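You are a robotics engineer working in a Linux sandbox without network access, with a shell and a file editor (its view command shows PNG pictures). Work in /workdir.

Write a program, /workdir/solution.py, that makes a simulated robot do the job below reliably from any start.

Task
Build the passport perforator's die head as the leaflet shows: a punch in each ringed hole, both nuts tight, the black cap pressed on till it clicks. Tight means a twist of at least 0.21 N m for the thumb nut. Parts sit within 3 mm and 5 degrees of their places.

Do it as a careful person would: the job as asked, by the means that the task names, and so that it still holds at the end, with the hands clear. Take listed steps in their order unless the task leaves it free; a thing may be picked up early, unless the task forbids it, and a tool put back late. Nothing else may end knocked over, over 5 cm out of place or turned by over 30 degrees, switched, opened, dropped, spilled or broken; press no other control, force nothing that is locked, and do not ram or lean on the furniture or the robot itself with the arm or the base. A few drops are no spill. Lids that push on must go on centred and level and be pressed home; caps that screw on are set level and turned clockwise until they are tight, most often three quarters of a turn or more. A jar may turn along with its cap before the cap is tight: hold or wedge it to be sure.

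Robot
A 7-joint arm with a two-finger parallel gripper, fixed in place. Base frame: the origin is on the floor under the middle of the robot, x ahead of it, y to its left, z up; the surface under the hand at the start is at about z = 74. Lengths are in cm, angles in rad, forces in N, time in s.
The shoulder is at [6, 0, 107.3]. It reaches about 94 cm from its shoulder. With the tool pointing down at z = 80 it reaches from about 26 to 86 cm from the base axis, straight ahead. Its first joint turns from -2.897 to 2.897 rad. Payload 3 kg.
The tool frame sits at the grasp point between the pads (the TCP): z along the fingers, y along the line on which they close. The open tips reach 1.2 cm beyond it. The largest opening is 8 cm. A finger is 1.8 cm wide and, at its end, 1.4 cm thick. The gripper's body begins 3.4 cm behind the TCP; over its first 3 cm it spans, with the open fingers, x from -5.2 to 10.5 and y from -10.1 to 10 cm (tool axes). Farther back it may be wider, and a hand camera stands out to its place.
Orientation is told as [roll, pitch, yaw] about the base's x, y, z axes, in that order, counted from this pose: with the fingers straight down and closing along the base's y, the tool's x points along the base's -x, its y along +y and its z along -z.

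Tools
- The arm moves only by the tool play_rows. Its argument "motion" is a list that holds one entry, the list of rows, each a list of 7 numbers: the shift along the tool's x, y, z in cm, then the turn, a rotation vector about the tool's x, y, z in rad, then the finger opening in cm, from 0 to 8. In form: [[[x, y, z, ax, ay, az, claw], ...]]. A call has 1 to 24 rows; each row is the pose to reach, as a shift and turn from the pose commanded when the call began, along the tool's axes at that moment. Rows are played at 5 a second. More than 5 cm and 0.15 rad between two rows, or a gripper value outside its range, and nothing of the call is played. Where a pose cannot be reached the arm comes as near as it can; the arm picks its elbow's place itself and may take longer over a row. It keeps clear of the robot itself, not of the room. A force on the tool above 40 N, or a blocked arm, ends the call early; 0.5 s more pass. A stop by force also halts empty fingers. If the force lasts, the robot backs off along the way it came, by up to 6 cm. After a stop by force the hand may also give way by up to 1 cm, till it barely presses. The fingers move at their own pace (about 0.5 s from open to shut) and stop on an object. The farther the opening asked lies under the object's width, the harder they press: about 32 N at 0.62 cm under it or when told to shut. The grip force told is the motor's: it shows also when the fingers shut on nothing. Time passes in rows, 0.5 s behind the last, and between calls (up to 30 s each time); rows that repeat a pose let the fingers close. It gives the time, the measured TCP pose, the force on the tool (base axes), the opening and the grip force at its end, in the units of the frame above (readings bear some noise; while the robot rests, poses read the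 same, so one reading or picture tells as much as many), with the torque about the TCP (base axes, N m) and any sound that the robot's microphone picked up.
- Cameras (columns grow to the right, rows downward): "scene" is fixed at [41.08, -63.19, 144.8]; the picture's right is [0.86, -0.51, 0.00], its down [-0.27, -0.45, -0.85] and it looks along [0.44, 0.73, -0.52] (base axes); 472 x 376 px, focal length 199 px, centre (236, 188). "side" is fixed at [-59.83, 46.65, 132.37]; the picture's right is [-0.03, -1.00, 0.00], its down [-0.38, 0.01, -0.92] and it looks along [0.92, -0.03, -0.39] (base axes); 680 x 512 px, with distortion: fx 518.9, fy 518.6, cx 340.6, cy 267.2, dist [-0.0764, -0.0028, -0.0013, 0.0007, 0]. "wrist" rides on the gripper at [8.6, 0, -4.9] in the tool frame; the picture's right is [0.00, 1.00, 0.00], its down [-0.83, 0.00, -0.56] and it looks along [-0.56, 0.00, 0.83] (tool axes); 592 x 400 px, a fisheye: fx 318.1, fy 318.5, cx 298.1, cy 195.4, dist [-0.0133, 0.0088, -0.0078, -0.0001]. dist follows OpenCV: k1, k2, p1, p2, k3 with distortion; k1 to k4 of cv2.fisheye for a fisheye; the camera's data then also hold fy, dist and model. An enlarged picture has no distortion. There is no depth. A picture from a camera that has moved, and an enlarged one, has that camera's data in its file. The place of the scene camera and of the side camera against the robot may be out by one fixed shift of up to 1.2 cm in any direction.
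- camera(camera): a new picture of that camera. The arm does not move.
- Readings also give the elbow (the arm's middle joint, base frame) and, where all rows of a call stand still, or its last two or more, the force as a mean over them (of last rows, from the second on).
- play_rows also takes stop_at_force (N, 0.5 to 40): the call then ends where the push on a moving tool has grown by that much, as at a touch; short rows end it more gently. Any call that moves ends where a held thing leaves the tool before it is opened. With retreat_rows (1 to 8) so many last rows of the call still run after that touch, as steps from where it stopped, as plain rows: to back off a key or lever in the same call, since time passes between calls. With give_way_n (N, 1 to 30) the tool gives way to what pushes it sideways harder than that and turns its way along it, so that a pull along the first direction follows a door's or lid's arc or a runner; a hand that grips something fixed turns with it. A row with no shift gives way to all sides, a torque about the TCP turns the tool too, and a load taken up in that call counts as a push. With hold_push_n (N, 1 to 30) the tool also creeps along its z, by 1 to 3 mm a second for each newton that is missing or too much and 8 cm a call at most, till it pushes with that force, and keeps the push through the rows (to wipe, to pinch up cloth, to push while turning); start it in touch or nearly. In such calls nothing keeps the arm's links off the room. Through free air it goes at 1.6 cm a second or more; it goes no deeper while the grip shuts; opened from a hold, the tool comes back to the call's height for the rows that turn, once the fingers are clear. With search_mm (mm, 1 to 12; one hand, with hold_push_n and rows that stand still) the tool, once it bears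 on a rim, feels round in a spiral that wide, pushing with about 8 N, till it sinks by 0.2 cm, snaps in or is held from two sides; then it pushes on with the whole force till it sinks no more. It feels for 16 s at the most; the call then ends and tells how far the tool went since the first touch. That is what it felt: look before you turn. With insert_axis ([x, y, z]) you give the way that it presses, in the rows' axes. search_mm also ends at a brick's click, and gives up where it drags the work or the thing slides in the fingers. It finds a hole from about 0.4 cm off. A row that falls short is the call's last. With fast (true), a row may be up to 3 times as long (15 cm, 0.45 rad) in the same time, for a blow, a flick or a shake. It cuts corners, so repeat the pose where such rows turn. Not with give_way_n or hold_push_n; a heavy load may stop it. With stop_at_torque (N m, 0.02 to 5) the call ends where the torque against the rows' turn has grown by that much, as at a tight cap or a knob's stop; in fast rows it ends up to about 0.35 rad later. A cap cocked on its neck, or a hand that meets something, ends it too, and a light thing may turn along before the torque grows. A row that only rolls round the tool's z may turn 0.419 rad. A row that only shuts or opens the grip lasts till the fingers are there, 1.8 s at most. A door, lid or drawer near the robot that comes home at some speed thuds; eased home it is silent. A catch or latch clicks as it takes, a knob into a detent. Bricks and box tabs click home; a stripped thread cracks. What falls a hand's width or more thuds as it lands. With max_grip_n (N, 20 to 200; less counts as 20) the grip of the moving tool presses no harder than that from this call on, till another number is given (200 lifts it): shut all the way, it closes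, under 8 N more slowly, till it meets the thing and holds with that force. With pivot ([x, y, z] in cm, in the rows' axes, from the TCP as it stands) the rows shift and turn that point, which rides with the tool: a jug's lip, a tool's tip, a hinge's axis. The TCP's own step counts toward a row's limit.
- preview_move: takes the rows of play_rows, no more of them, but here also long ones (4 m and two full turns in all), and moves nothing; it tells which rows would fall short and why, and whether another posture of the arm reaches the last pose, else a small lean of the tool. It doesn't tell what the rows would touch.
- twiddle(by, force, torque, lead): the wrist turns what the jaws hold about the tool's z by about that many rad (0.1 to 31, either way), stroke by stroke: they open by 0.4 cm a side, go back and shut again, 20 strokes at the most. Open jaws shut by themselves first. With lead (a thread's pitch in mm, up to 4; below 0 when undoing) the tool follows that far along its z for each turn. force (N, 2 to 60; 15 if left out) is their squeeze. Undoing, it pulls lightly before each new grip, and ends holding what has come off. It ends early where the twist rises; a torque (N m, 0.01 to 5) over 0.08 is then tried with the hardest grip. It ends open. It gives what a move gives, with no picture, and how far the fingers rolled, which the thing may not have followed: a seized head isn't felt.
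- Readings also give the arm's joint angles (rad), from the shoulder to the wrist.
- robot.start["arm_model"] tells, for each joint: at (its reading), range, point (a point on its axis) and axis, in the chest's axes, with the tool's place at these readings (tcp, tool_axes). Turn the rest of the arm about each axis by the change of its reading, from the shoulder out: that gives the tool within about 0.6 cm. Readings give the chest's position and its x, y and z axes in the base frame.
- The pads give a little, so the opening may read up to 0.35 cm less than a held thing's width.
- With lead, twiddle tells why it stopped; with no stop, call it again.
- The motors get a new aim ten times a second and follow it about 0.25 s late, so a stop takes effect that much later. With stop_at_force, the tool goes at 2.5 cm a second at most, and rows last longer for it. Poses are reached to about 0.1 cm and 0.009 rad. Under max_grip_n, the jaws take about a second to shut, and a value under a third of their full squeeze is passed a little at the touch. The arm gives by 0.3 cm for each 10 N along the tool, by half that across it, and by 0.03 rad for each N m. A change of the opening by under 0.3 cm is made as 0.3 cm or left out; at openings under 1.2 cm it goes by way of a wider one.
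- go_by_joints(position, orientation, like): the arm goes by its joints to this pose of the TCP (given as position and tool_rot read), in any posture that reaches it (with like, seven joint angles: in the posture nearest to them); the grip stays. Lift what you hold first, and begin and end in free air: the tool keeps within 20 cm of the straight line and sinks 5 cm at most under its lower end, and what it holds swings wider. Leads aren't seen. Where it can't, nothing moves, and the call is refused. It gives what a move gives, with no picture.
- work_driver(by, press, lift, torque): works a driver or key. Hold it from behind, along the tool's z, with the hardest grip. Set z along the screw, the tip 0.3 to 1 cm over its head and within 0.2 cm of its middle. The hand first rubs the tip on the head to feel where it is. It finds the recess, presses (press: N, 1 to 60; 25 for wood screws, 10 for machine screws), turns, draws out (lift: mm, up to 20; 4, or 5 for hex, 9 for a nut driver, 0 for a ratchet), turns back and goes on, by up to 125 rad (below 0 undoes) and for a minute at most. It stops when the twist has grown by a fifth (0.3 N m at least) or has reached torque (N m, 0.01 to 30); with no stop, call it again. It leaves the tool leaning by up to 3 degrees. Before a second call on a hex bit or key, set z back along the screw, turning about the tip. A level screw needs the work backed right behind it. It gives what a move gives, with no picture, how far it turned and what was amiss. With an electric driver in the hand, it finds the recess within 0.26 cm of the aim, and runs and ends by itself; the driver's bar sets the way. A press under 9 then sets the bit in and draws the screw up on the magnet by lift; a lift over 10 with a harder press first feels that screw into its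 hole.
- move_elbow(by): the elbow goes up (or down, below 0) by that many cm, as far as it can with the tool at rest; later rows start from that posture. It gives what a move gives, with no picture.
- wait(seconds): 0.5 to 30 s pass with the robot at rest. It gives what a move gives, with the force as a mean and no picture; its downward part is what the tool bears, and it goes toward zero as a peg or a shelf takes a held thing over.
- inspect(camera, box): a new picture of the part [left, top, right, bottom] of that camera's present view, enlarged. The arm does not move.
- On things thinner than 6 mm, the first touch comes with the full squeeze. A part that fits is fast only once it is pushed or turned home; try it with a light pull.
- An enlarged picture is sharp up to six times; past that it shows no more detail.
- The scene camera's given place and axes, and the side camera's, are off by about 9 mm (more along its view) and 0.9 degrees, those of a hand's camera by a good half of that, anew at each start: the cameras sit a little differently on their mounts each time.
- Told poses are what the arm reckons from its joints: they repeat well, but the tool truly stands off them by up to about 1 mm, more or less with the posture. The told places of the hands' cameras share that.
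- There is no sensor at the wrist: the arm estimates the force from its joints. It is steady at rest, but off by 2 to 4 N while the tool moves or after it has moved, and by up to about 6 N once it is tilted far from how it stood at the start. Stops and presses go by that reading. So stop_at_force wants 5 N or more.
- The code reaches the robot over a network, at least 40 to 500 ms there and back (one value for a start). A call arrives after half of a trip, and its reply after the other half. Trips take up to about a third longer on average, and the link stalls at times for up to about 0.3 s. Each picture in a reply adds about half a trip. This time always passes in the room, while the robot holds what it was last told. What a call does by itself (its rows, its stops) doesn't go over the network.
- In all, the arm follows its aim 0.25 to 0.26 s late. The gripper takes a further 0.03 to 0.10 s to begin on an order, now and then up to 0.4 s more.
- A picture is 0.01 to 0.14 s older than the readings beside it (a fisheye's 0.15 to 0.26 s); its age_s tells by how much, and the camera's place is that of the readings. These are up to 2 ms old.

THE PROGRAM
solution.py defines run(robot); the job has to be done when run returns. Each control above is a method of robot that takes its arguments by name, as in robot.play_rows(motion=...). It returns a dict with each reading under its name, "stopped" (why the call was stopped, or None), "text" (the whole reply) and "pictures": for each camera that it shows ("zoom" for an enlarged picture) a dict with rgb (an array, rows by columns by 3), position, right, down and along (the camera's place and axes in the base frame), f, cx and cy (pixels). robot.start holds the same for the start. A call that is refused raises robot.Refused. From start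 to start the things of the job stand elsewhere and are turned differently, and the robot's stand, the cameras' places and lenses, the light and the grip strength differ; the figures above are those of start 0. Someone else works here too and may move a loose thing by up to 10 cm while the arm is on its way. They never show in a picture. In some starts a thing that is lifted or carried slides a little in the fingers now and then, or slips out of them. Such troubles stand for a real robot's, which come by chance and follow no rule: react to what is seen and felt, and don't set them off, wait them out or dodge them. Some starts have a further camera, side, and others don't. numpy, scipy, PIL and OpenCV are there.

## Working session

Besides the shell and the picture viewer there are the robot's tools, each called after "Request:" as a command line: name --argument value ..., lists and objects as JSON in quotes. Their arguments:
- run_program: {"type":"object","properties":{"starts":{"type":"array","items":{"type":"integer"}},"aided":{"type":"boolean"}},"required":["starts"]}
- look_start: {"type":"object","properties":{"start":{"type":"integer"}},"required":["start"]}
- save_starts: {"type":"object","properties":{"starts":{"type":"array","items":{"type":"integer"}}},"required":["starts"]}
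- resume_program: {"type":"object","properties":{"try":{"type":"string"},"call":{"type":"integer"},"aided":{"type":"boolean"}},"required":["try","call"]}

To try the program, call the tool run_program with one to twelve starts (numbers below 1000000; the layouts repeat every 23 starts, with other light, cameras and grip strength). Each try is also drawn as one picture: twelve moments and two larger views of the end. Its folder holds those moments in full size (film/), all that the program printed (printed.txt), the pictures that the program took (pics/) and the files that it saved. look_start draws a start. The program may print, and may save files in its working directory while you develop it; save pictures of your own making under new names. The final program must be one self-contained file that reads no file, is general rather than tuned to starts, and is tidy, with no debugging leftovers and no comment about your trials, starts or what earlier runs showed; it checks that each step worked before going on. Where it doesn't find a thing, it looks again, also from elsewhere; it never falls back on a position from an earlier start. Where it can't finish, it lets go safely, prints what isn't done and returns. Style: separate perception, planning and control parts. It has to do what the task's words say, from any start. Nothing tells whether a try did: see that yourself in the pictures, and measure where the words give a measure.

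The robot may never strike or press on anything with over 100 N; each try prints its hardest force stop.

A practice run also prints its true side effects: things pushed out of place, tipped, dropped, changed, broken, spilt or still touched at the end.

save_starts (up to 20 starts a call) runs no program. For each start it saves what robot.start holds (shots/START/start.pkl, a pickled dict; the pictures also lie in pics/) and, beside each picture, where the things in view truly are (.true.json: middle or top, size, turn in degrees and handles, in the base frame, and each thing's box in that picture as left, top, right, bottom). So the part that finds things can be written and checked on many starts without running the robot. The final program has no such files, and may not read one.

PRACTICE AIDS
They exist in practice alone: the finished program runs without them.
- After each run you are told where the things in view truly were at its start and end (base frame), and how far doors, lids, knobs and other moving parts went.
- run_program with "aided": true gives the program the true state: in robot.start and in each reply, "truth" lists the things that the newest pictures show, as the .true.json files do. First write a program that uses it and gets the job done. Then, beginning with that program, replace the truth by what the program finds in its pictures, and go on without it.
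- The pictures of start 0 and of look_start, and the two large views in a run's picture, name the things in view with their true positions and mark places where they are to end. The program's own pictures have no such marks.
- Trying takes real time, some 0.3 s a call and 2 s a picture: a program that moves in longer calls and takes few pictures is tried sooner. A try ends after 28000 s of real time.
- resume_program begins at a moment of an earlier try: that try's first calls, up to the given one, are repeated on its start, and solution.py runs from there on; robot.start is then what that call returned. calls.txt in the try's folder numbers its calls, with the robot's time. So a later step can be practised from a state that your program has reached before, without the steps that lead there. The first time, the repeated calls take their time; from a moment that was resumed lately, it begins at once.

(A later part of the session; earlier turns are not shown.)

Request:
run_program --starts '[70,71,72,73,74,75,76,77,78,79]'

```text
start 70: the program ran to its end; ended at 1168 s after 516 calls; force stops 0; side effects: none; picture: runs/043_start70/film.png
truly, at the start (base frame, cm): die shoe middle [24.6, 44.4, 78.5], turned -178.0 degrees; die plate middle [7.5, 53.9, 75.1], turned 43.0 degrees; punch holder middle [12.6, 71.2, 75.9], turned -45.0 degrees; backing plate middle [3.2, 70.7, 76.2], turned 136.0 degrees; die punch middle [64.2, 34.8, 75.9], turned -35.0 degrees; die punch middle [60.1, 31.1, 75.9], turned -77.0 degrees; die punch middle [70.5, 42.0, 75.9], turned 98.0 degrees; die punch middle [74.3, 50.4, 75.9], turned -2.0 degrees; die punch middle [33.7, 24.0, 75.9], turned 152.0 degrees; die punch middle [41.2, 36.5, 75.9], turned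 130.0 degrees; die punch middle [46.5, 36.1, 75.9], turned -36.0 degrees; die punch middle [33.4, 64.6, 75.9], turned -78.0 degrees; urethane spring middle [42.5, 14.6, 75.2], turned 150.0 degrees; urethane spring middle [34.6, 56.4, 75.2], turned 178.0 degrees; thumb nut middle [48.1, 26.1, 74.7], turned 154.0 degrees; thumb nut middle [62.5, 24.0, 74.7], turned 9.0 degrees
truly, at the end (base frame, cm): die shoe middle [24.6, 44.5, 78.5], turned -177.0 degrees; die plate middle [24.6, 44.5, 76.1], turned 3.0 degrees; punch holder middle [24.6, 44.5, 79.4], turned 3.0 degrees; backing plate middle [24.6, 44.5, 81.7], turned -177.0 degrees; die punch middle [24.5, 46.3, 79.0], turned -172.0 degrees; die punch middle [24.7, 42.7, 79.0], turned -63.0 degrees; die punch middle [28.9, 42.9, 79.0], turned -133.0 degrees; die punch middle [28.7, 46.5, 79.0], turned 177.0 degrees; die punch middle [20.5, 42.5, 79.0], turned -38.0 degrees; die punch middle [20.3, 46.1, 79.0], turned -41.0 degrees; die punch middle [22.5, 44.4, 79.0], turned -177.0 degrees; die punch middle [26.7, 44.6, 79.0], turned 11.0 degrees; urethane spring middle [31.6, 44.9, 77.6], turned 70.0 degrees; urethane spring middle [17.6, 44.1, 77.6], turned -173.0 degrees; thumb nut middle [31.6, 44.9, 82.2], turned 156.0 degrees; thumb nut middle [17.6, 44.1, 82.2], turned 9.0 degrees
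The die head is built.
calls 516 sim 1168 real 1679 cpu 166 drops 0 MB 208

start 71: the program ran to its end; ended at 918 s after 442 calls; force stops 0; side effects: none; picture: runs/043_start71/film.png
truly, at the start (base frame, cm): die shoe middle [49.7, 37.4, 78.5], turned -148.0 degrees; die plate middle [20.8, 47.3, 75.1], turned 93.0 degrees; punch holder middle [28.5, 57.5, 75.9], turned -37.0 degrees; backing plate middle [33.7, 64.6, 76.2], turned -37.0 degrees; die punch middle [49.2, 53.8, 75.9], turned -109.0 degrees; die punch middle [41.3, 43.8, 75.9], turned -17.0 degrees; die punch middle [40.1, 21.2, 75.9], turned -47.0 degrees; die punch middle [78.4, 10.1, 75.9], turned 118.0 degrees; die punch middle [68.9, 33.6, 75.9], turned 27.0 degrees; die punch middle [52.8, 26.2, 75.9], turned -167.0 degrees; urethane spring middle [58.2, 18.6, 75.2], turned 159.0 degrees; urethane spring middle [52.2, 14.0, 75.2], turned 127.0 degrees; thumb nut middle [58.5, 32.7, 74.7], turned 180.0 degrees; thumb nut middle [65.4, 14.9, 74.7], turned 119.0 degrees; strike cap middle [49.3, 23.7, 74.9], turned 48.0 degrees; die plate rest middle [28.5, 57.5, 74.7], turned -37.0 degrees
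truly, at the end (base frame, cm): die shoe middle [49.7, 37.3, 78.5], turned -148.0 degrees; die plate middle [49.6, 37.3, 76.1], turned 33.0 degrees; punch holder middle [49.7, 37.3, 79.4], turned 32.0 degrees; backing plate middle [49.7, 37.3, 81.7], turned -147.0 degrees; urethane spring middle [43.8, 33.6, 77.6], turned -171.0 degrees; urethane spring middle [55.7, 41.1, 77.6], turned 145.0 degrees; thumb nut middle [43.8, 33.6, 82.2], turned 106.0 degrees; thumb nut middle [55.6, 41.1, 82.2], turned 160.0 degrees; strike cap middle [49.7, 37.3, 82.4], turned 61.0 degrees; leaflet middle [64.0, 57.4, 87.3], turned -45.0 degrees; punch block middle [67.2, 24.8, 75.2], turned -45.0 degrees; die plate rest middle [28.5, 57.5, 74.7], turned -37.0 degrees
The die head is built.
calls 442 sim 918 real 1560 cpu 113 drops 0 MB 198

start 72: the program ran to its end; ended at 1037 s after 516 calls; force stops 0; side effects: none; picture: runs/043_start72/film.png
truly, at the start (base frame, cm): die shoe middle [39.7, 35.7, 78.5], turned -116.0 degrees; die plate middle [20.0, 58.4, 75.6], turned -32.0 degrees; punch holder middle [34.4, 48.5, 74.5], turned 56.0 degrees; backing plate middle [27.4, 77.7, 76.2], turned -10.0 degrees; die punch middle [59.4, 45.1, 75.9], turned -123.0 degrees; die punch middle [73.0, 21.9, 75.9], turned 26.0 degrees; die punch middle [80.8, 40.7, 75.9], turned -146.0 degrees; die punch middle [68.7, 18.0, 75.9], turned -40.0 degrees; die punch middle [51.3, 32.6, 75.9], turned -120.0 degrees; die punch middle [67.8, 39.9, 75.9], turned -148.0 degrees; die punch middle [58.1, 21.6, 75.9], turned -96.0 degrees; die punch middle [49.9, 28.0, 75.9], turned -129.0 degrees; urethane spring middle [44.4, 56.9, 75.2], turned -161.0 degrees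; urethane spring middle [60.7, 13.2, 75.2], turned 138.0 degrees; thumb nut middle [50.4, 22.1, 74.7], turned 147.0 degrees; thumb nut middle [54.6, 43.8, 74.7], turned -95.0 degrees
truly, at the end (base frame, cm): die shoe middle [39.7, 35.8, 78.5], turned -115.0 degrees; die plate middle [39.7, 35.8, 76.1], turned -115.0 degrees; punch holder middle [39.8, 35.8, 79.4], turned 64.0 degrees; backing plate middle [39.7, 35.7, 81.7], turned -115.0 degrees; die punch middle [41.4, 35.0, 79.0], turned 37.0 degrees; die punch middle [38.9, 33.8, 79.0], turned -34.0 degrees; die punch middle [40.0, 40.4, 79.0], turned -43.0 degrees; die punch middle [39.6, 31.2, 79.0], turned -16.0 degrees; die punch middle [40.7, 37.6, 79.0], turned -33.0 degrees; die punch middle [36.4, 32.8, 79.0], turned -180.0 degrees; die punch middle [38.2, 36.6, 79.0], turned -94.0 degrees; die punch middle [43.2, 38.8, 79.0], turned -123.0 degrees; urethane spring middle [36.7, 29.5, 77.6], turned -177.0 degrees; urethane spring middle [42.7, 42.1, 77.6], turned 178.0 degrees; thumb nut middle [42.7, 42.1, 82.2], turned -176.0 degrees; thumb nut middle [36.7, 29.4, 82.2], turned -166.0 degrees
The die head is built.
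calls 516 sim 1037 real 1721 cpu 136 drops 0 MB 217

start 73: the program ran to its end; ended at 806 s after 427 calls; force stops 0; side effects: none; picture: runs/043_start73/film.png
truly, at the start (base frame, cm): die shoe middle [46.4, 43.6, 78.5], turned 132.0 degrees; die plate middle [37.4, 31.6, 74.3], turned -94.0 degrees; punch holder middle [25.0, 58.4, 75.9], turned -69.0 degrees; backing plate middle [34.8, 66.5, 76.2], turned -49.0 degrees; die punch middle [28.9, 39.8, 75.9], turned -110.0 degrees; die punch middle [82.9, 18.5, 75.9], turned -69.0 degrees; die punch middle [81.6, 25.4, 75.9], turned -25.0 degrees; die punch middle [47.2, 63.5, 75.9], turned 113.0 degrees; die punch middle [71.0, 20.3, 75.9], turned -31.0 degrees; die punch middle [55.5, 28.5, 75.9], turned 171.0 degrees; die punch middle [62.4, 46.0, 75.9], turned -141.0 degrees; die punch middle [74.0, 23.7, 75.9], turned -95.0 degrees; urethane spring middle [52.8, 52.1, 75.2], turned 154.0 degrees; urethane spring middle [54.3, 48.1, 75.2], turned -136.0 degrees; thumb nut middle [56.1, 22.3, 74.7], turned 130.0 degrees; thumb nut middle [53.0, 11.0, 74.7], turned 82.0 degrees
truly, at the end (base frame, cm): die shoe middle [46.3, 43.7, 78.5], turned 132.0 degrees; die plate middle [46.3, 43.8, 76.1], turned -48.0 degrees; punch holder middle [46.4, 43.7, 79.4], turned -47.0 degrees; backing plate middle [46.4, 43.7, 81.7], turned -48.0 degrees; die punch middle [42.3, 45.6, 79.0], turned 69.0 degrees; die punch middle [47.9, 39.4, 79.0], turned 66.0 degrees; die punch middle [50.5, 41.9, 79.0], turned -57.0 degrees; die punch middle [47.8, 42.2, 79.0], turned 175.0 degrees; die punch middle [45.0, 45.3, 79.0], turned 31.0 degrees; die punch middle [44.8, 48.1, 79.0],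 turned 167.0 degrees; die punch middle [47.7, 45.0, 79.0], turned -127.0 degrees; die punch middle [45.1, 42.6, 79.0], turned 161.0 degrees; urethane spring middle [51.1, 38.6, 77.6], turned 138.0 degrees; urethane spring middle [41.6, 48.9, 77.6], turned -116.0 degrees; thumb nut middle [51.1, 38.5, 82.2], turned 3.0 degrees; thumb nut middle [41.6, 48.9, 82.2], turned 121.0 degrees
The die head is built.
calls 427 sim 806 real 1371 cpu 91 drops 0 MB 217

start 74: the program ran to its end; ended at 883 s after 447 calls; force stops 0; side effects: none; picture: runs/043_start74/film.png
truly, at the start (base frame, cm): die shoe middle [57.0, 34.5, 78.5], turned -39.0 degrees; die plate middle [27.0, 37.7, 74.3], turned -54.0 degrees; punch holder middle [43.3, 75.6, 74.5], turned 25.0 degrees; backing plate middle [53.5, 55.2, 75.8], turned -44.0 degrees; die punch middle [65.3, 25.3, 75.9], turned -45.0 degrees; die punch middle [43.7, 36.0, 75.9], turned 123.0 degrees; die punch middle [69.1, 34.2, 75.9], turned -99.0 degrees; die punch middle [73.8, -1.9, 75.9], turned -34.0 degrees; die punch middle [53.3, 15.5, 75.9], turned 147.0 degrees; die punch middle [58.9, 19.0, 75.9], turned 171.0 degrees; die punch middle [65.1, 39.8, 75.9], turned 37.0 degrees; die punch middle [49.8, 24.3, 75.9], turned 128.0 degrees; urethane spring middle [55.3, 9.4, 75.2], turned 76.0 degrees; urethane spring middle [83.5, 27.1, 75.2], turned -58.0 degrees; thumb nut middle [65.3, 15.4, 74.7], turned -135.0 degrees; thumb nut middle [75.9, 9.3, 74.7], turned 81.0 degrees
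truly, at the end (base frame, cm): die shoe middle [56.9, 34.5, 78.5], turned -39.0 degrees; die plate middle [56.9, 34.5, 76.1], turned -39.0 degrees; punch holder middle [57.0, 34.5, 79.4], turned -39.0 degrees; backing plate middle [56.9, 34.5, 81.7], turned -39.0 degrees; die punch middle [58.7, 33.2, 79.0], turned 35.0 degrees; die punch middle [61.4, 33.2, 79.0], turned 178.0 degrees; die punch middle [54.8, 38.5, 79.0], turned -30.0 degrees; die punch middle [59.1, 30.4, 79.0], turned 132.0 degrees; urethane spring middle [62.3, 30.1, 77.6], turned -47.0 degrees; thumb nut middle [51.5, 38.9, 82.2], turned -78.0 degrees; thumb nut middle [62.3, 30.1, 82.2], turned -13.0 degrees; strike cap middle [56.9, 34.5, 82.4], turned 90.0 degrees; leaflet middle [74.9, 53.7, 87.3], turned -45.0 degrees; punch block middle [77.8, 21.2, 75.2], turned -45.0 degrees; die plate rest middle [37.1, 54.1, 74.7], turned -45.0 degrees
The die head is built.
calls 447 sim 882 real 1411 cpu 97 drops 0 MB 217

start 75: the program ran to its end; ended at 1039 s after 525 calls; force stops 0; side effects: none; picture: runs/043_start75/film.png
truly, at the start (base frame, cm): die shoe middle [38.9, 50.0, 78.5], turned 94.0 degrees; die plate middle [10.7, 62.9, 75.0], turned 101.0 degrees; punch holder middle [21.7, 69.8, 75.9], turned -42.0 degrees; backing plate middle [35.8, 79.4, 75.6], turned 57.0 degrees; die punch middle [59.2, 45.9, 75.9], turned -76.0 degrees; die punch middle [58.4, 7.0, 75.9], turned 160.0 degrees; die punch middle [47.2, 35.6, 75.9], turned -51.0 degrees; die punch middle [54.8, 15.3, 75.9], turned 32.0 degrees; die punch middle [71.5, 16.1, 75.9], turned 135.0 degrees; die punch middle [55.1, 27.3, 75.9], turned -71.0 degrees; die punch middle [55.9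, 43.8, 75.9], turned -135.0 degrees; die punch middle [55.2, 51.8, 75.9], turned 25.0 degrees; urethane spring middle [38.1, 33.3, 75.2], turned 175.0 degrees; urethane spring middle [78.7, 40.6, 75.2], turned -172.0 degrees; thumb nut middle [61.0, 24.6, 74.7], turned 30.0 degrees; thumb nut middle [62.4, 14.3, 74.7], turned 48.0 degrees
truly, at the end (base frame, cm): die shoe middle [38.9, 50.0, 78.5], turned 94.0 degrees; die plate middle [38.9, 50.0, 76.1], turned -86.0 degrees; punch holder middle [38.9, 50.0, 79.4], turned 94.0 degrees; backing plate middle [38.9, 50.0, 80.7], turned 94.0 degrees; die punch middle [40.4, 54.4, 79.0], turned -46.0 degrees; die punch middle [37.4, 45.8, 79.0], turned -151.0 degrees; die punch middle [39.0, 48.0, 79.0], turned -97.0 degrees; die punch middle [41.0, 46.0, 79.0], turned 80.0 degrees; die punch middle [38.7, 52.1, 79.0], turned -135.0 degrees; die punch middle [40.7, 50.2, 79.0], turned 4.0 degrees; die punch middle [37.1, 49.9, 79.0], turned -108.0 degrees; die punch middle [36.8, 54.1, 79.0], turned 45.0 degrees; urethane spring middle [38.3, 57.0, 77.6], turned -168.0 degrees; urethane spring middle [39.3, 43.0, 77.6], turned -97.0 degrees; thumb nut middle [39.3, 43.0, 82.3], turned -121.0 degrees; thumb nut middle [38.4, 57.0, 82.3], turned 114.0 degrees
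Stopped: the cap doesn't click. Not done: press the cap home (1x).
calls 525 sim 1039 real 1718 cpu 123 drops 0 MB 208

start 76: the program ran to its end; ended at 883 s after 443 calls; force stops 0; side effects: none; picture: runs/043_start76/film.png
truly, at the start (base frame, cm): die shoe middle [47.9, 28.8, 78.5], turned 65.0 degrees; die plate middle [24.4, 46.7, 75.6], turned 107.0 degrees; punch holder middle [31.8, 56.8, 75.9], turned -72.0 degrees; backing plate middle [40.5, 54.5, 76.2], turned -72.0 degrees; die punch middle [81.8, 16.0, 75.9], turned 100.0 degrees; die punch middle [53.0, 46.5, 75.9], turned 36.0 degrees; die punch middle [75.6, -2.0, 75.9], turned 98.0 degrees; die punch middle [57.8, 51.0, 75.9], turned -77.0 degrees; die punch middle [50.4, 18.0, 75.9], turned 77.0 degrees; die punch middle [60.2, 34.4, 75.9], turned 153.0 degrees; die punch middle [64.4, 35.3, 75.9], turned 177.0 degrees; urethane spring middle [64.0, 3.8, 75.2], turned -155.0 degrees; urethane spring middle [57.4, 21.2, 75.2], turned -114.0 degrees; thumb nut middle [56.8, 10.7, 74.7], turned 12.0 degrees; thumb nut middle [83.0, 0.8, 74.7], turned 100.0 degrees; strike cap middle [62.0, 14.1, 74.9], turned -113.0 degrees
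truly, at the end (base frame, cm): die shoe middle [47.9, 28.8, 78.5], turned 65.0 degrees; die plate middle [48.0, 28.8, 76.1], turned 65.0 degrees; punch holder middle [48.0, 28.7, 79.4], turned -115.0 degrees; backing plate middle [47.9, 28.7, 81.7], turned -115.0 degrees; urethane spring middle [45.0, 22.4, 77.6], turned -136.0 degrees; urethane spring middle [50.9, 35.2, 77.6], turned -92.0 degrees; thumb nut middle [50.9, 35.1, 82.2], turned 31.0 degrees; thumb nut middle [45.0, 22.4, 82.2], turned -14.0 degrees; strike cap middle [47.9, 28.7, 82.4], turned -97.0 degrees; punch block middle [74.2, 24.7, 75.2], turned -45.0 degrees; leaflet middle [72.7, 56.2, 87.3], turned -44.0 degrees; die plate rest middle [31.8, 56.8, 74.7], turned -72.0 degrees
The die head is built.
calls 443 sim 883 real 1508 cpu 106 drops 0 MB 205

start 77: the program ran to its end; ended at 833 s after 428 calls; force stops 0; side effects: none; picture: runs/043_start77/film.png
truly, at the start (base frame, cm): die shoe middle [43.3, 38.9, 78.5], turned 132.0 degrees; die plate middle [19.6, 45.2, 75.2], turned 87.0 degrees; punch holder middle [28.6, 59.3, 75.9], turned -56.0 degrees; backing plate middle [31.6, 71.3, 76.1], turned -42.0 degrees; die punch middle [88.8, 26.2, 75.9], turned 168.0 degrees; die punch middle [57.4, 36.2, 75.9], turned -27.0 degrees; die punch middle [58.8, 26.2, 75.9], turned 43.0 degrees; die punch middle [57.0, 41.2, 75.9], turned 91.0 degrees; die punch middle [68.8, 3.5, 75.9], turned 148.0 degrees; die punch middle [45.9, 26.1, 75.9], turned 159.0 degrees; die punch middle [45.1, 16.9, 75.9], turned 86.0 degrees; die punch middle [59.8, 29.7, 75.9], turned -52.0 degrees; urethane spring middle [50.7, 49.6, 75.2], turned 43.0 degrees; urethane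 spring middle [55.6, 8.9, 75.2], turned -158.0 degrees; thumb nut middle [33.6, 33.7, 74.7], turned -38.0 degrees; thumb nut middle [51.6, 25.6, 74.7], turned -173.0 degrees
truly, at the end (base frame, cm): die shoe middle [43.3, 39.0, 78.5], turned 132.0 degrees; die plate middle [43.2, 39.0, 76.1], turned -49.0 degrees; punch holder middle [43.3, 39.0, 79.4], turned -48.0 degrees; backing plate middle [43.4, 39.0, 81.7], turned -48.0 degrees; die punch middle [47.5, 37.0, 79.0], turned -22.0 degrees; die punch middle [44.7, 37.4, 79.0], turned -138.0 degrees; die punch middle [42.0, 40.6, 79.0], turned 15.0 degrees; die punch middle [44.8, 34.7, 79.0], turned 68.0 degrees; die punch middle [44.7, 40.2, 79.0], turned 177.0 degrees; die punch middle [41.9, 43.3, 79.0], turned 164.0 degrees; die punch middle [39.2, 41.0, 79.0], turned -142.0 degrees; die punch middle [42.0, 37.8, 79.0], turned 6.0 degrees; urethane spring middle [48.0, 33.8, 77.6], turned 29.0 degrees; urethane spring middle [38.7, 44.2, 77.6], turned -117.0 degrees; thumb nut middle [38.6, 44.2, 82.2], turned -31.0 degrees; thumb nut middle [47.9, 33.7, 82.2], turned 59.0 degrees
The die head is built.
calls 428 sim 833 real 1412 cpu 105 drops 0 MB 211

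start 78: the program ran to its end; ended at 960 s after 446 calls; force stops 0; side effects: none; picture: runs/043_start78/film.png
truly, at the start (base frame, cm): die shoe middle [52.6, 59.0, 78.5], turned -45.0 degrees; die plate middle [29.7, 81.7, 75.3], turned 126.0 degrees; punch holder middle [41.4, 54.1, 74.5], turned 129.0 degrees; backing plate middle [19.9, 63.3, 74.8], turned 135.0 degrees; die punch middle [34.4, 45.3, 75.9], turned 167.0 degrees; die punch middle [44.9, 33.4, 75.9], turned -180.0 degrees; die punch middle [62.9, 49.8, 75.9], turned -179.0 degrees; die punch middle [48.1, 35.5, 75.9], turned -176.0 degrees; die punch middle [60.0, 18.7, 75.9], turned -117.0 degrees; die punch middle [77.7, 24.8, 75.9], turned 121.0 degrees; die punch middle [56.2, 24.8, 75.9], turned 125.0 degrees; die punch middle [52.7, 31.6, 75.9], turned 38.0 degrees; urethane spring middle [73.8, 49.0, 75.2], turned -163.0 degrees; urethane spring middle [56.6, 35.7, 75.2], turned 6.0 degrees; thumb nut middle [60.8, 42.6, 74.7], turned -155.0 degrees; thumb nut middle [82.5, 26.0, 74.7], turned 153.0 degrees
truly, at the end (base frame, cm): die shoe middle [52.6, 58.9, 78.5], turned -45.0 degrees; die plate middle [52.6, 59.0, 76.1], turned 134.0 degrees; punch holder middle [52.6, 59.0, 79.4], turned 135.0 degrees; backing plate middle [52.6, 59.0, 81.7], turned 135.0 degrees; die punch middle [51.0, 63.2, 79.0], turned 133.0 degrees; die punch middle [48.5, 60.7, 79.0], turned -163.0 degrees; die punch middle [54.3, 54.8, 79.0], turned -106.0 degrees; die punch middle [51.1, 60.4, 79.0], turned 143.0 degrees; die punch middle [54.1, 57.5, 79.0], turned -100.0 degrees; die punch middle [56.9, 57.2, 79.0], turned 8.0 degrees; die punch middle [51.3, 57.8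, 79.0], turned 177.0 degrees; die punch middle [53.9, 60.2, 79.0], turned 32.0 degrees; urethane spring middle [57.5, 54.0, 77.6], turned -154.0 degrees; urethane spring middle [47.7, 63.9, 77.6], turned 31.0 degrees; thumb nut middle [47.7, 63.9, 82.2], turned 149.0 degrees; thumb nut middle [57.5, 54.0, 82.2], turned 106.0 degrees
The die head is built.
calls 446 sim 959 real 1456 cpu 114 drops 0 MB 219

start 79: the program ran to its end; ended at 1074 s after 472 calls; force stops 0; side effects: none; picture: runs/043_start79/film.png
truly, at the start (base frame, cm): die shoe middle [47.9, 22.1, 78.5], turned -144.0 degrees; die plate middle [18.9, 50.1, 74.5], turned 150.0 degrees; punch holder middle [40.3, 39.6, 74.5], turned 165.0 degrees; backing plate middle [42.9, 71.5, 75.1], turned 80.0 degrees; die punch middle [57.1, 14.2, 75.9], turned 2.0 degrees; die punch middle [57.7, 31.5, 75.9], turned 173.0 degrees; die punch middle [82.2, 33.8, 75.9], turned -28.0 degrees; die punch middle [73.7, 4.2, 75.9], turned -71.0 degrees; die punch middle [61.2, 34.4, 75.9], turned 39.0 degrees; urethane spring middle [73.5, -3.1, 75.2], turned -100.0 degrees; urethane spring middle [49.1, 46.6, 75.2], turned -53.0 degrees; thumb nut middle [66.2, 17.4, 74.7], turned -108.0 degrees; thumb nut middle [63.4, 11.9, 74.7], turned 121.0 degrees; strike cap middle [68.6, 35.5, 74.9], turned 64.0 degrees; die plate rest middle [32.9, 57.5, 74.7], turned -46.0 degrees
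truly, at the end (base frame, cm): die shoe middle [47.8, 22.1, 78.5], turned -143.0 degrees; die plate middle [47.9, 22.0, 76.1], turned 37.0 degrees; punch holder middle [47.8, 22.0, 79.4], turned -144.0 degrees; backing plate middle [47.8, 22.0, 81.7], turned 37.0 degrees; urethane spring middle [42.2, 17.9, 77.6], turned -74.0 degrees; thumb nut middle [42.2, 17.9, 82.2], turned 167.0 degrees; thumb nut middle [53.5, 26.3, 82.3], turned 55.0 degrees; strike cap middle [47.8, 22.0, 82.4], turned 61.0 degrees; punch block middle [74.2, 24.8, 75.2], turned -45.0 degrees; leaflet middle [71.3, 57.2, 87.3], turned -45.0 degrees; die plate rest middle [32.9, 57.5, 74.7], turned -46.0 degrees
The die head is built.
calls 472 sim 1074 real 1561 cpu 167 drops 0 MB 252
```

```bash
cd /workdir && ls runs/043_start75 && cat dev/sum.sh dev/tr.sh && dev/sum.sh 043 170 12 | head -120
```

```text
calls.txt
film
film.png
fits.pkl
log.pkl
pics
printed.txt
solution.py
states.pkl
trace.txt
#!/bin/bash
# sum.sh prefix [width]: the notable lines of each try
for r in /workdir/runs/$1*; do echo "== $(basename $r) $(tail -n2 $r/printed.txt | cut -c1-110 | tr '\n' ' ')"; grep -E "MISHAP|DROP|EMPTY|make_room|revised|truth \[|set_aside|search_table|find_stack" $r/trace.txt | grep -v "on purpose" | sed -e 's/  */ /g' -e 's/\[ /[/g' -e 's/ \]/]/g' -e 's/ | missing \[\]//' -e 's/revised: gone | //' -e 's/^ *\([0-9]*\) [0-9.]* /\1 /' | cut -c1-${2:-170} | head -n ${3:-14}; done
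#!/bin/bash
# tr.sh run from to [width]
cut -c1-${4:-175} /workdir/runs/$1/trace.txt | awk -v a=$2 -v b=$3 '$1>=a && $1<=b' | sed -e 's/  */ /g' -e 's/\[ /[/g' -e 's/ \]/]/g' -e 's/-0\. /0 /g' -e 's/0\. /0 /g' -e 's/-0\.\]/0]/g' -e 's/0\.\]/0]/g' -e 's/\([^0-9]\)0\./\1./g'
== 043_start70 The die head is built. calls 516 sim 1168 real 1679 cpu 166 drops 0 MB 208 
77 MISHAP the spring isn't in its place
88 new spring@[50.6 11.02 74.] err
96 MISHAP the spring slipped out of the fingers
106 new spring@[32.36 21.29 75.]T1.57 err
113 MISHAP the fingers didn't get down round the spring
122 new spring@[32.38 21.28 75.]T1.57 err
130 MISHAP the fingers didn't get down round the spring
139 new spring@[34.8 21.88 75.]T1.57 err
150 > set_aside .
159 MISHAP the spring isn't in its place
169 new spring@[38.55 25.58 74.] err
== 043_start71 The die head is built. calls 442 sim 918 real 1560 cpu 113 drops 0 MB 198 
215 MISHAP the punch slipped out of the fingers
226 new punch@[41.3 43.71 74.] err
== 043_start72 The die head is built. calls 516 sim 1037 real 1721 cpu 136 drops 0 MB 217 
192 EMPTY SEAT
192 MISHAP a part has left its seat
201 revised: gone punch@[49.94 28.02 74.] | new punch@[49.49 28.34 74.3]T1.45 err | missing ['punch']
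201 truth []
215 new punch@[54.41 29.59 74.3]T1.45 err
272 MISHAP the punch doesn't go home
318 > set_aside .
== 043_start73 The die head is built. calls 427 sim 806 real 1371 cpu 91 drops 0 MB 217 
== 043_start74 The die head is built. calls 447 sim 882 real 1411 cpu 97 drops 0 MB 217 
== 043_start75 Stopped: the cap doesn't click. Not done: press the cap home (1x). calls 525 sim 1039 real 1718 cpu 123 drops 0 MB 208 
272 MISHAP the backing plate slipped out of the fingers
283 new backing plate@[40.96 76.07 75.1]T0.07 err
452 MISHAP the cap doesn't click
462 MISHAP the cap doesn't click
472 MISHAP the cap doesn't click
482 MISHAP the cap doesn't click
492 MISHAP the cap doesn't click
502 MISHAP the cap doesn't click
512 MISHAP the cap doesn't click
522 MISHAP the cap doesn't click
== 043_start76 The die head is built. calls 443 sim 883 real 1508 cpu 106 drops 0 MB 205 
42 MISHAP the die plate isn't in its place
51 new die plate@[28.66 42. 74.74]T0.09 err
== 043_start77 The die head is built. calls 428 sim 833 real 1412 cpu 105 drops 0 MB 211 
== 043_start78 The die head is built. calls 446 sim 959 real 1456 cpu 114 drops 0 MB 219 
49 > set_aside .
51 MISHAP the die plate slipped out of the fingers
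63 new die plate@[69.76 30. 73.9] err
== 043_start79 The die head is built. calls 472 sim 1074 real 1561 cpu 167 drops 0 MB 252 
299 MISHAP the thumb nut slipped out of the fingers
310 new thumb nut@[63.2 6.71 75.5]T3.14 err
318 > set_aside .
329 MISHAP the thumb nut isn't in its place
339 new thumb nut@[64.79 4.59 75.39]T1.57 err
```

View /workdir/runs/043_start75/film.png

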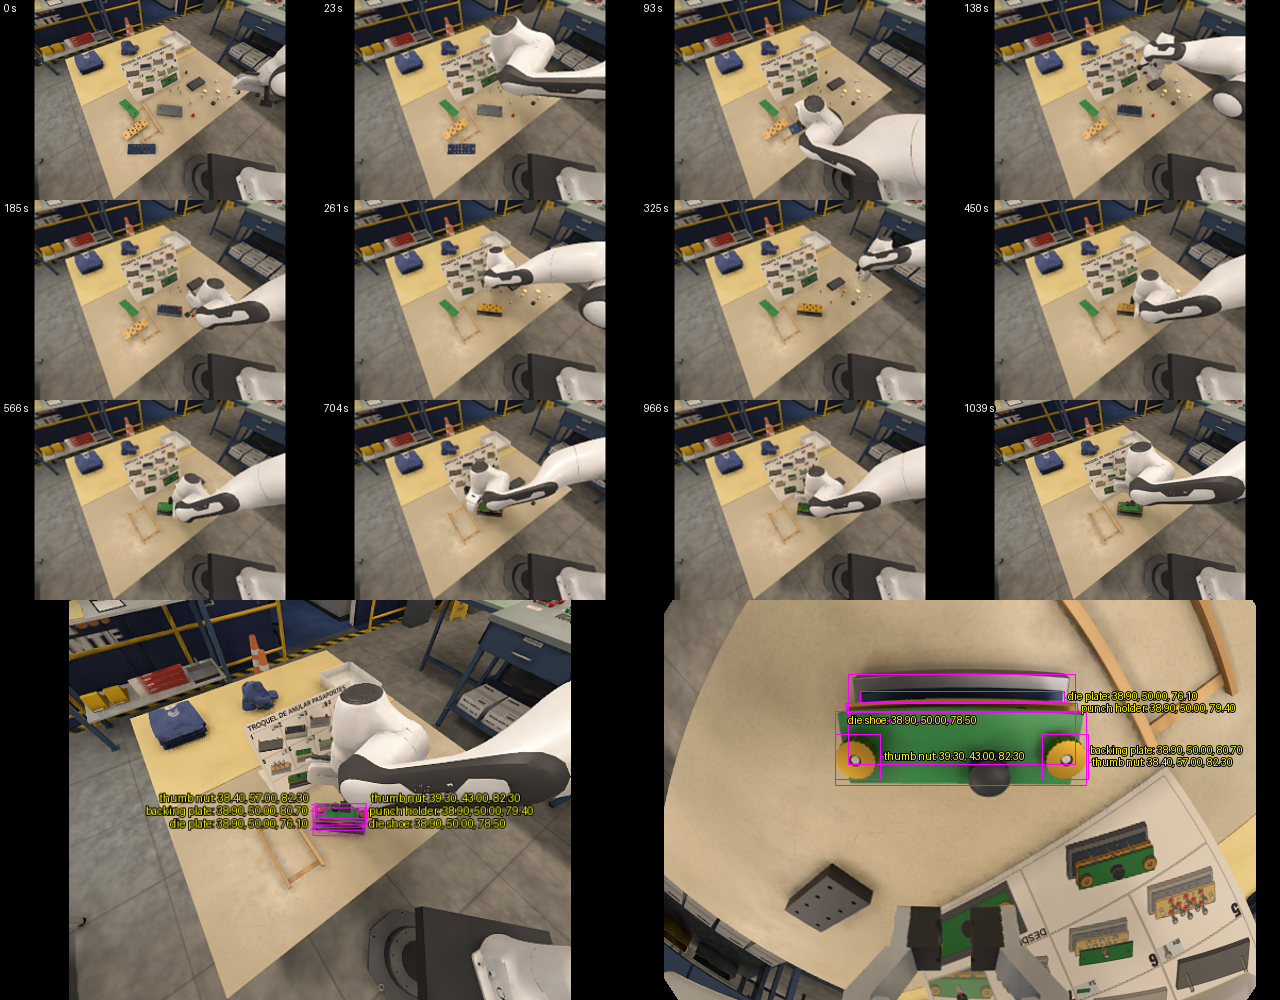

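```bash
cd /workdir && dev/tr.sh 043_start75 262 312 200; cat dev/pic.py
```

```text
 262 483.0 fit stack .57 d [0 .01 .02] [0 0 0] err 
 262 483.0 stack die shoe [38.83 50.04 74.02] 1.644 err 
 262 483.0 fit punch .46 d [-.03 .01 .04] [0 -.01 0] err 
 262 483.0 > fill backing plate[0 0 6.9]
 262 483.0 > pick backing plate@[35.64 79.59 74.79]T.20 .
 265 493.8 swung
 265 493.8 went [35.56 79.13 81.91]/[-2.15 .42 -.05] e [-.03 .05 -.06] q [0 1.06 -.08 -2.85]
 266 493.8 fit backing plate .78 d [-.03 -.03 .04] [.01 .01 0] err 
 266 493.8 > take backing plate@[35.61 79.56 74.83]T.21 w5.6 [35.56 79.04 75.99]/[-2.15 .42 -.05]
 268 500.3 feel e [.01 -.01 .03] 
 269 501.8 fingers .0 5.59
 270 504.2 feel e [.03 .01 .03] 
 271 505.4 > sight backing plate[0 0 6.9]
 272 507.3 MISHAP the backing plate slipped out of the fingers
 272 507.3 > recover None
 273 508.3 fingers 1.0 1.01
 274 509.1 > look_round [35.2 76.54 90.96]
 275 511.1 went [34.41 75.18 93.75]/[-2.08 .45 0] e [-.03 .01 -.01] q [.03 1.45 -.16 -2.87]
 277 515.3 went [35.52 68.65 96.54]/[2.71 .2 0] e [-.02 -.03 -.02] q [-.33 1.22 .03 -1.53]
 280 521.0 swung
 280 521.0 went [31.25 66.19 96.43]/[1.21 .14 0] e [-.01 -.02 .05] q [.02 1.29 -.01 .01]
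 282 524.9 went [30.52 70.46 96.63]/[-.2 .25 0] e [-.03 .04 -.06] q [-.08 1.18 .32 1.26]
 283 524.9 fit plate rest .69 d [.07 0 0] [0 0 0] err 
 283 524.9 revised: gone | new backing plate@[40.96 76.07 75.1]T.07 err | missing []
 283 524.9 > fill backing plate[0 0 6.9]
 283 524.9 > pick backing plate@[40.96 76.07 75.1]T.07 .
 284 535.9 went [39.38 74.2 82.65]/[.9 -.11 -.06] e [.01 -.02 0] q [-.05 .79 -.04 .29]
 285 535.9 fit backing plate .58 d [0 -.03 .01] [.02 .02 -.01] err 
 285 535.9 > take backing plate@[40.96 76.04 75.11] w5.6 [39.39 74.17 76.77]/[.89 -.11 -.03]
 287 541.9 feel e [-.02 -.08 -.05] 
 288 543.4 fingers .0 5.56
 289 545.8 feel e [.01 -.02 -.04] 
 290 547.0 > sight backing plate[0 0 6.9]
 291 552.8 went [49.51 48.35 86.12]/[1.64 -.15 0] e [-.05 .05 .01] q [.11 1.91 .1 -.92]
 292 552.8 load backing plate .52 d [0 .02 -.01] [0 0 0] err 
 292 552.8 load backing plate .51 d [.02 .02 -.01] [0 -.01 0] err 
 292 552.8 load backing plate .52 d [-.01 .02 -.01] [0 0 0] err 
 292 552.8 fit stack .60 d [.07 -.09 .02] [0 0 0] err 
 292 552.8 stack die shoe [38.9 49.95 74.02] 1.644 err 
 292 552.8 stack die shoe [38.9 49.95 73.98] 1.643 err 
 292 552.8 = drop .00 [38.88 49.94 80.88]/[0 0 1.64] grip [-2.26 0 1.9]/[0 .15 0]
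 292 552.8 > insert backing plate[0 0 6.9] drop .00 [38.88 49.94 80.88]/[0 0 1.64]
 295 557.5 lined [-.04 -.01 .25] [-.01 -.05 .03]
 296 561.3 feel e [.02 0 .22] stopped in row 14: the force on the tool changed b
 296 561.3 > wiggle .15
 297 566.1 > release 4.00
 298 567.7 fingers 6.6 6.57
 299 568.9 > confirm backing plate[0 0 6.9] backing plate@[38.84 49.94 80.97]
 300 568.9 fit stack .51 d [0 .1 0] [0 0 0] err 
 300 568.9 stack die shoe [38.89 50.05 74.] 1.646 err 
 300 568.9 fit backing plate .50 d [-.03 -.04 .07] [0 0 0] err 
 300 568.9 chk backing plate .50 d [-.02 -.07 .08] [0 0 0] err 
 300 568.9 > fill thumb nut[-7. 0 8.25]
 300 568.9 > pick thumb nut@[60.99 24.63 74.] .
 301 573.0 went [61.05 24.67 81.46]/[1.05 .01 0] e [.06 .04 .01] q [-.11 2.01 .1 -.69]
 302 573.0 chk punch block .85 d [-.01 -.01 0] [0 0 0] err 
 302 573.0 chk thumb nut .70 d [-.02 -.03 0] [0 0 0] err 
 302 573.0 fit thumb nut .78 d [-.02 -.05 0] [0 0 0] err 
 302 573.0 > take thumb nut@[60.97 24.58 74.] w2.8 [60.97 24.58 75.45]/[1.05 0 0]
 304 578.2 feel e [.02 .02 -.04] 
 305 579.2 fingers .0 2.75
 306 581.6 feel e [.04 0 0] 
 307 582.8 > sight thumb nut[-7. 0 8.25]
 308 586.0 went [39.35 42.99 85.97]/[1.47 -.01 0] e [-.09 -.07 -.02] q [.07 2.25 -.03 -.55]
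 310 586.0 load thumb nut .81 d [-.01 -.05 .06] [.01 0 0] err 
 310 586.0 load thumb nut .81 d [.01 -.05 .06] [.01 0 0] err 
 310 586.0 load thumb nut .81 d [0 -.06 .07] [.01 -.01 0] err 
 310 586.0 load thumb nut .46 d [0 -.06 .05] [.01 0 0] err 
 310 586.0 fit stack .60 d [-.02 -.03 -.03] [0 0 0] err 
 310 586.0 stack die shoe [38.87 50.03 73.97] 1.645 err 
 310 586.0 stack die shoe [38.87 50.05 73.96] 1.645 err 
 310 586.0 chk backing plate .70 d [-.04 -.02 .05] [0 -.01 0] err 
 310 586.0 = drop .00 [39.4 43.05 82.19]/[0 0 .42] grip [.09 0 1.36]/[1.05 -.01 -.01]
 310 586.0 > insert thumb nut[-7. 0 8.25] drop .00 [39.4 43.05 82.19]/[0 0 .42]
"pic.py run call[,call...] [scale]: montage of the pictures of those calls with the fits made on them -> tmp/a.png"
import sys; sys.path.insert(0,'/workdir/dev')
from lib import *
d=glob.glob('/workdir/runs/'+sys.argv[1]+'*')[0]; L=rec.load(d); calls=[int(c) for c in sys.argv[2].split(',')]; scale=float(sys.argv[3]) if len(sys.argv)>3 else 1
S={s.name:s for s in list(NAME.values())+[LEAFLET]}; F=[]
with open(d+'/fits.pkl','rb') as f:
    while True:
        try: F.append(pickle.load(f))
        except EOFError: break
st=rec.unpack(L[1][2]); m=Mount(toolpose(L[0][2]),st['pictures']['wrist']); ims=[]
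for c in calls:
    last=[r for n,kw,r,t in L[:c] if 'position' in r][-1]; p=list(rec.unpack(L[c][2])['pictures'].values())[0]; v=View(p,toolpose(last),last['finger_gap'],m); T=[]
    for f in F:
        if c in f['views'] and f['shape'] in S and 'n' not in sys.argv[4:]: m.pose=Pose(*f['mount'][:2]); T.append(Thing(S[f['shape']],Pose(*f['pose'])))
    ims.append(draw(v,T,scale))
mont(ims,'/workdir/tmp/a.png',2 if len(ims)>1 else 1,1,[str(c) for c in calls])
```

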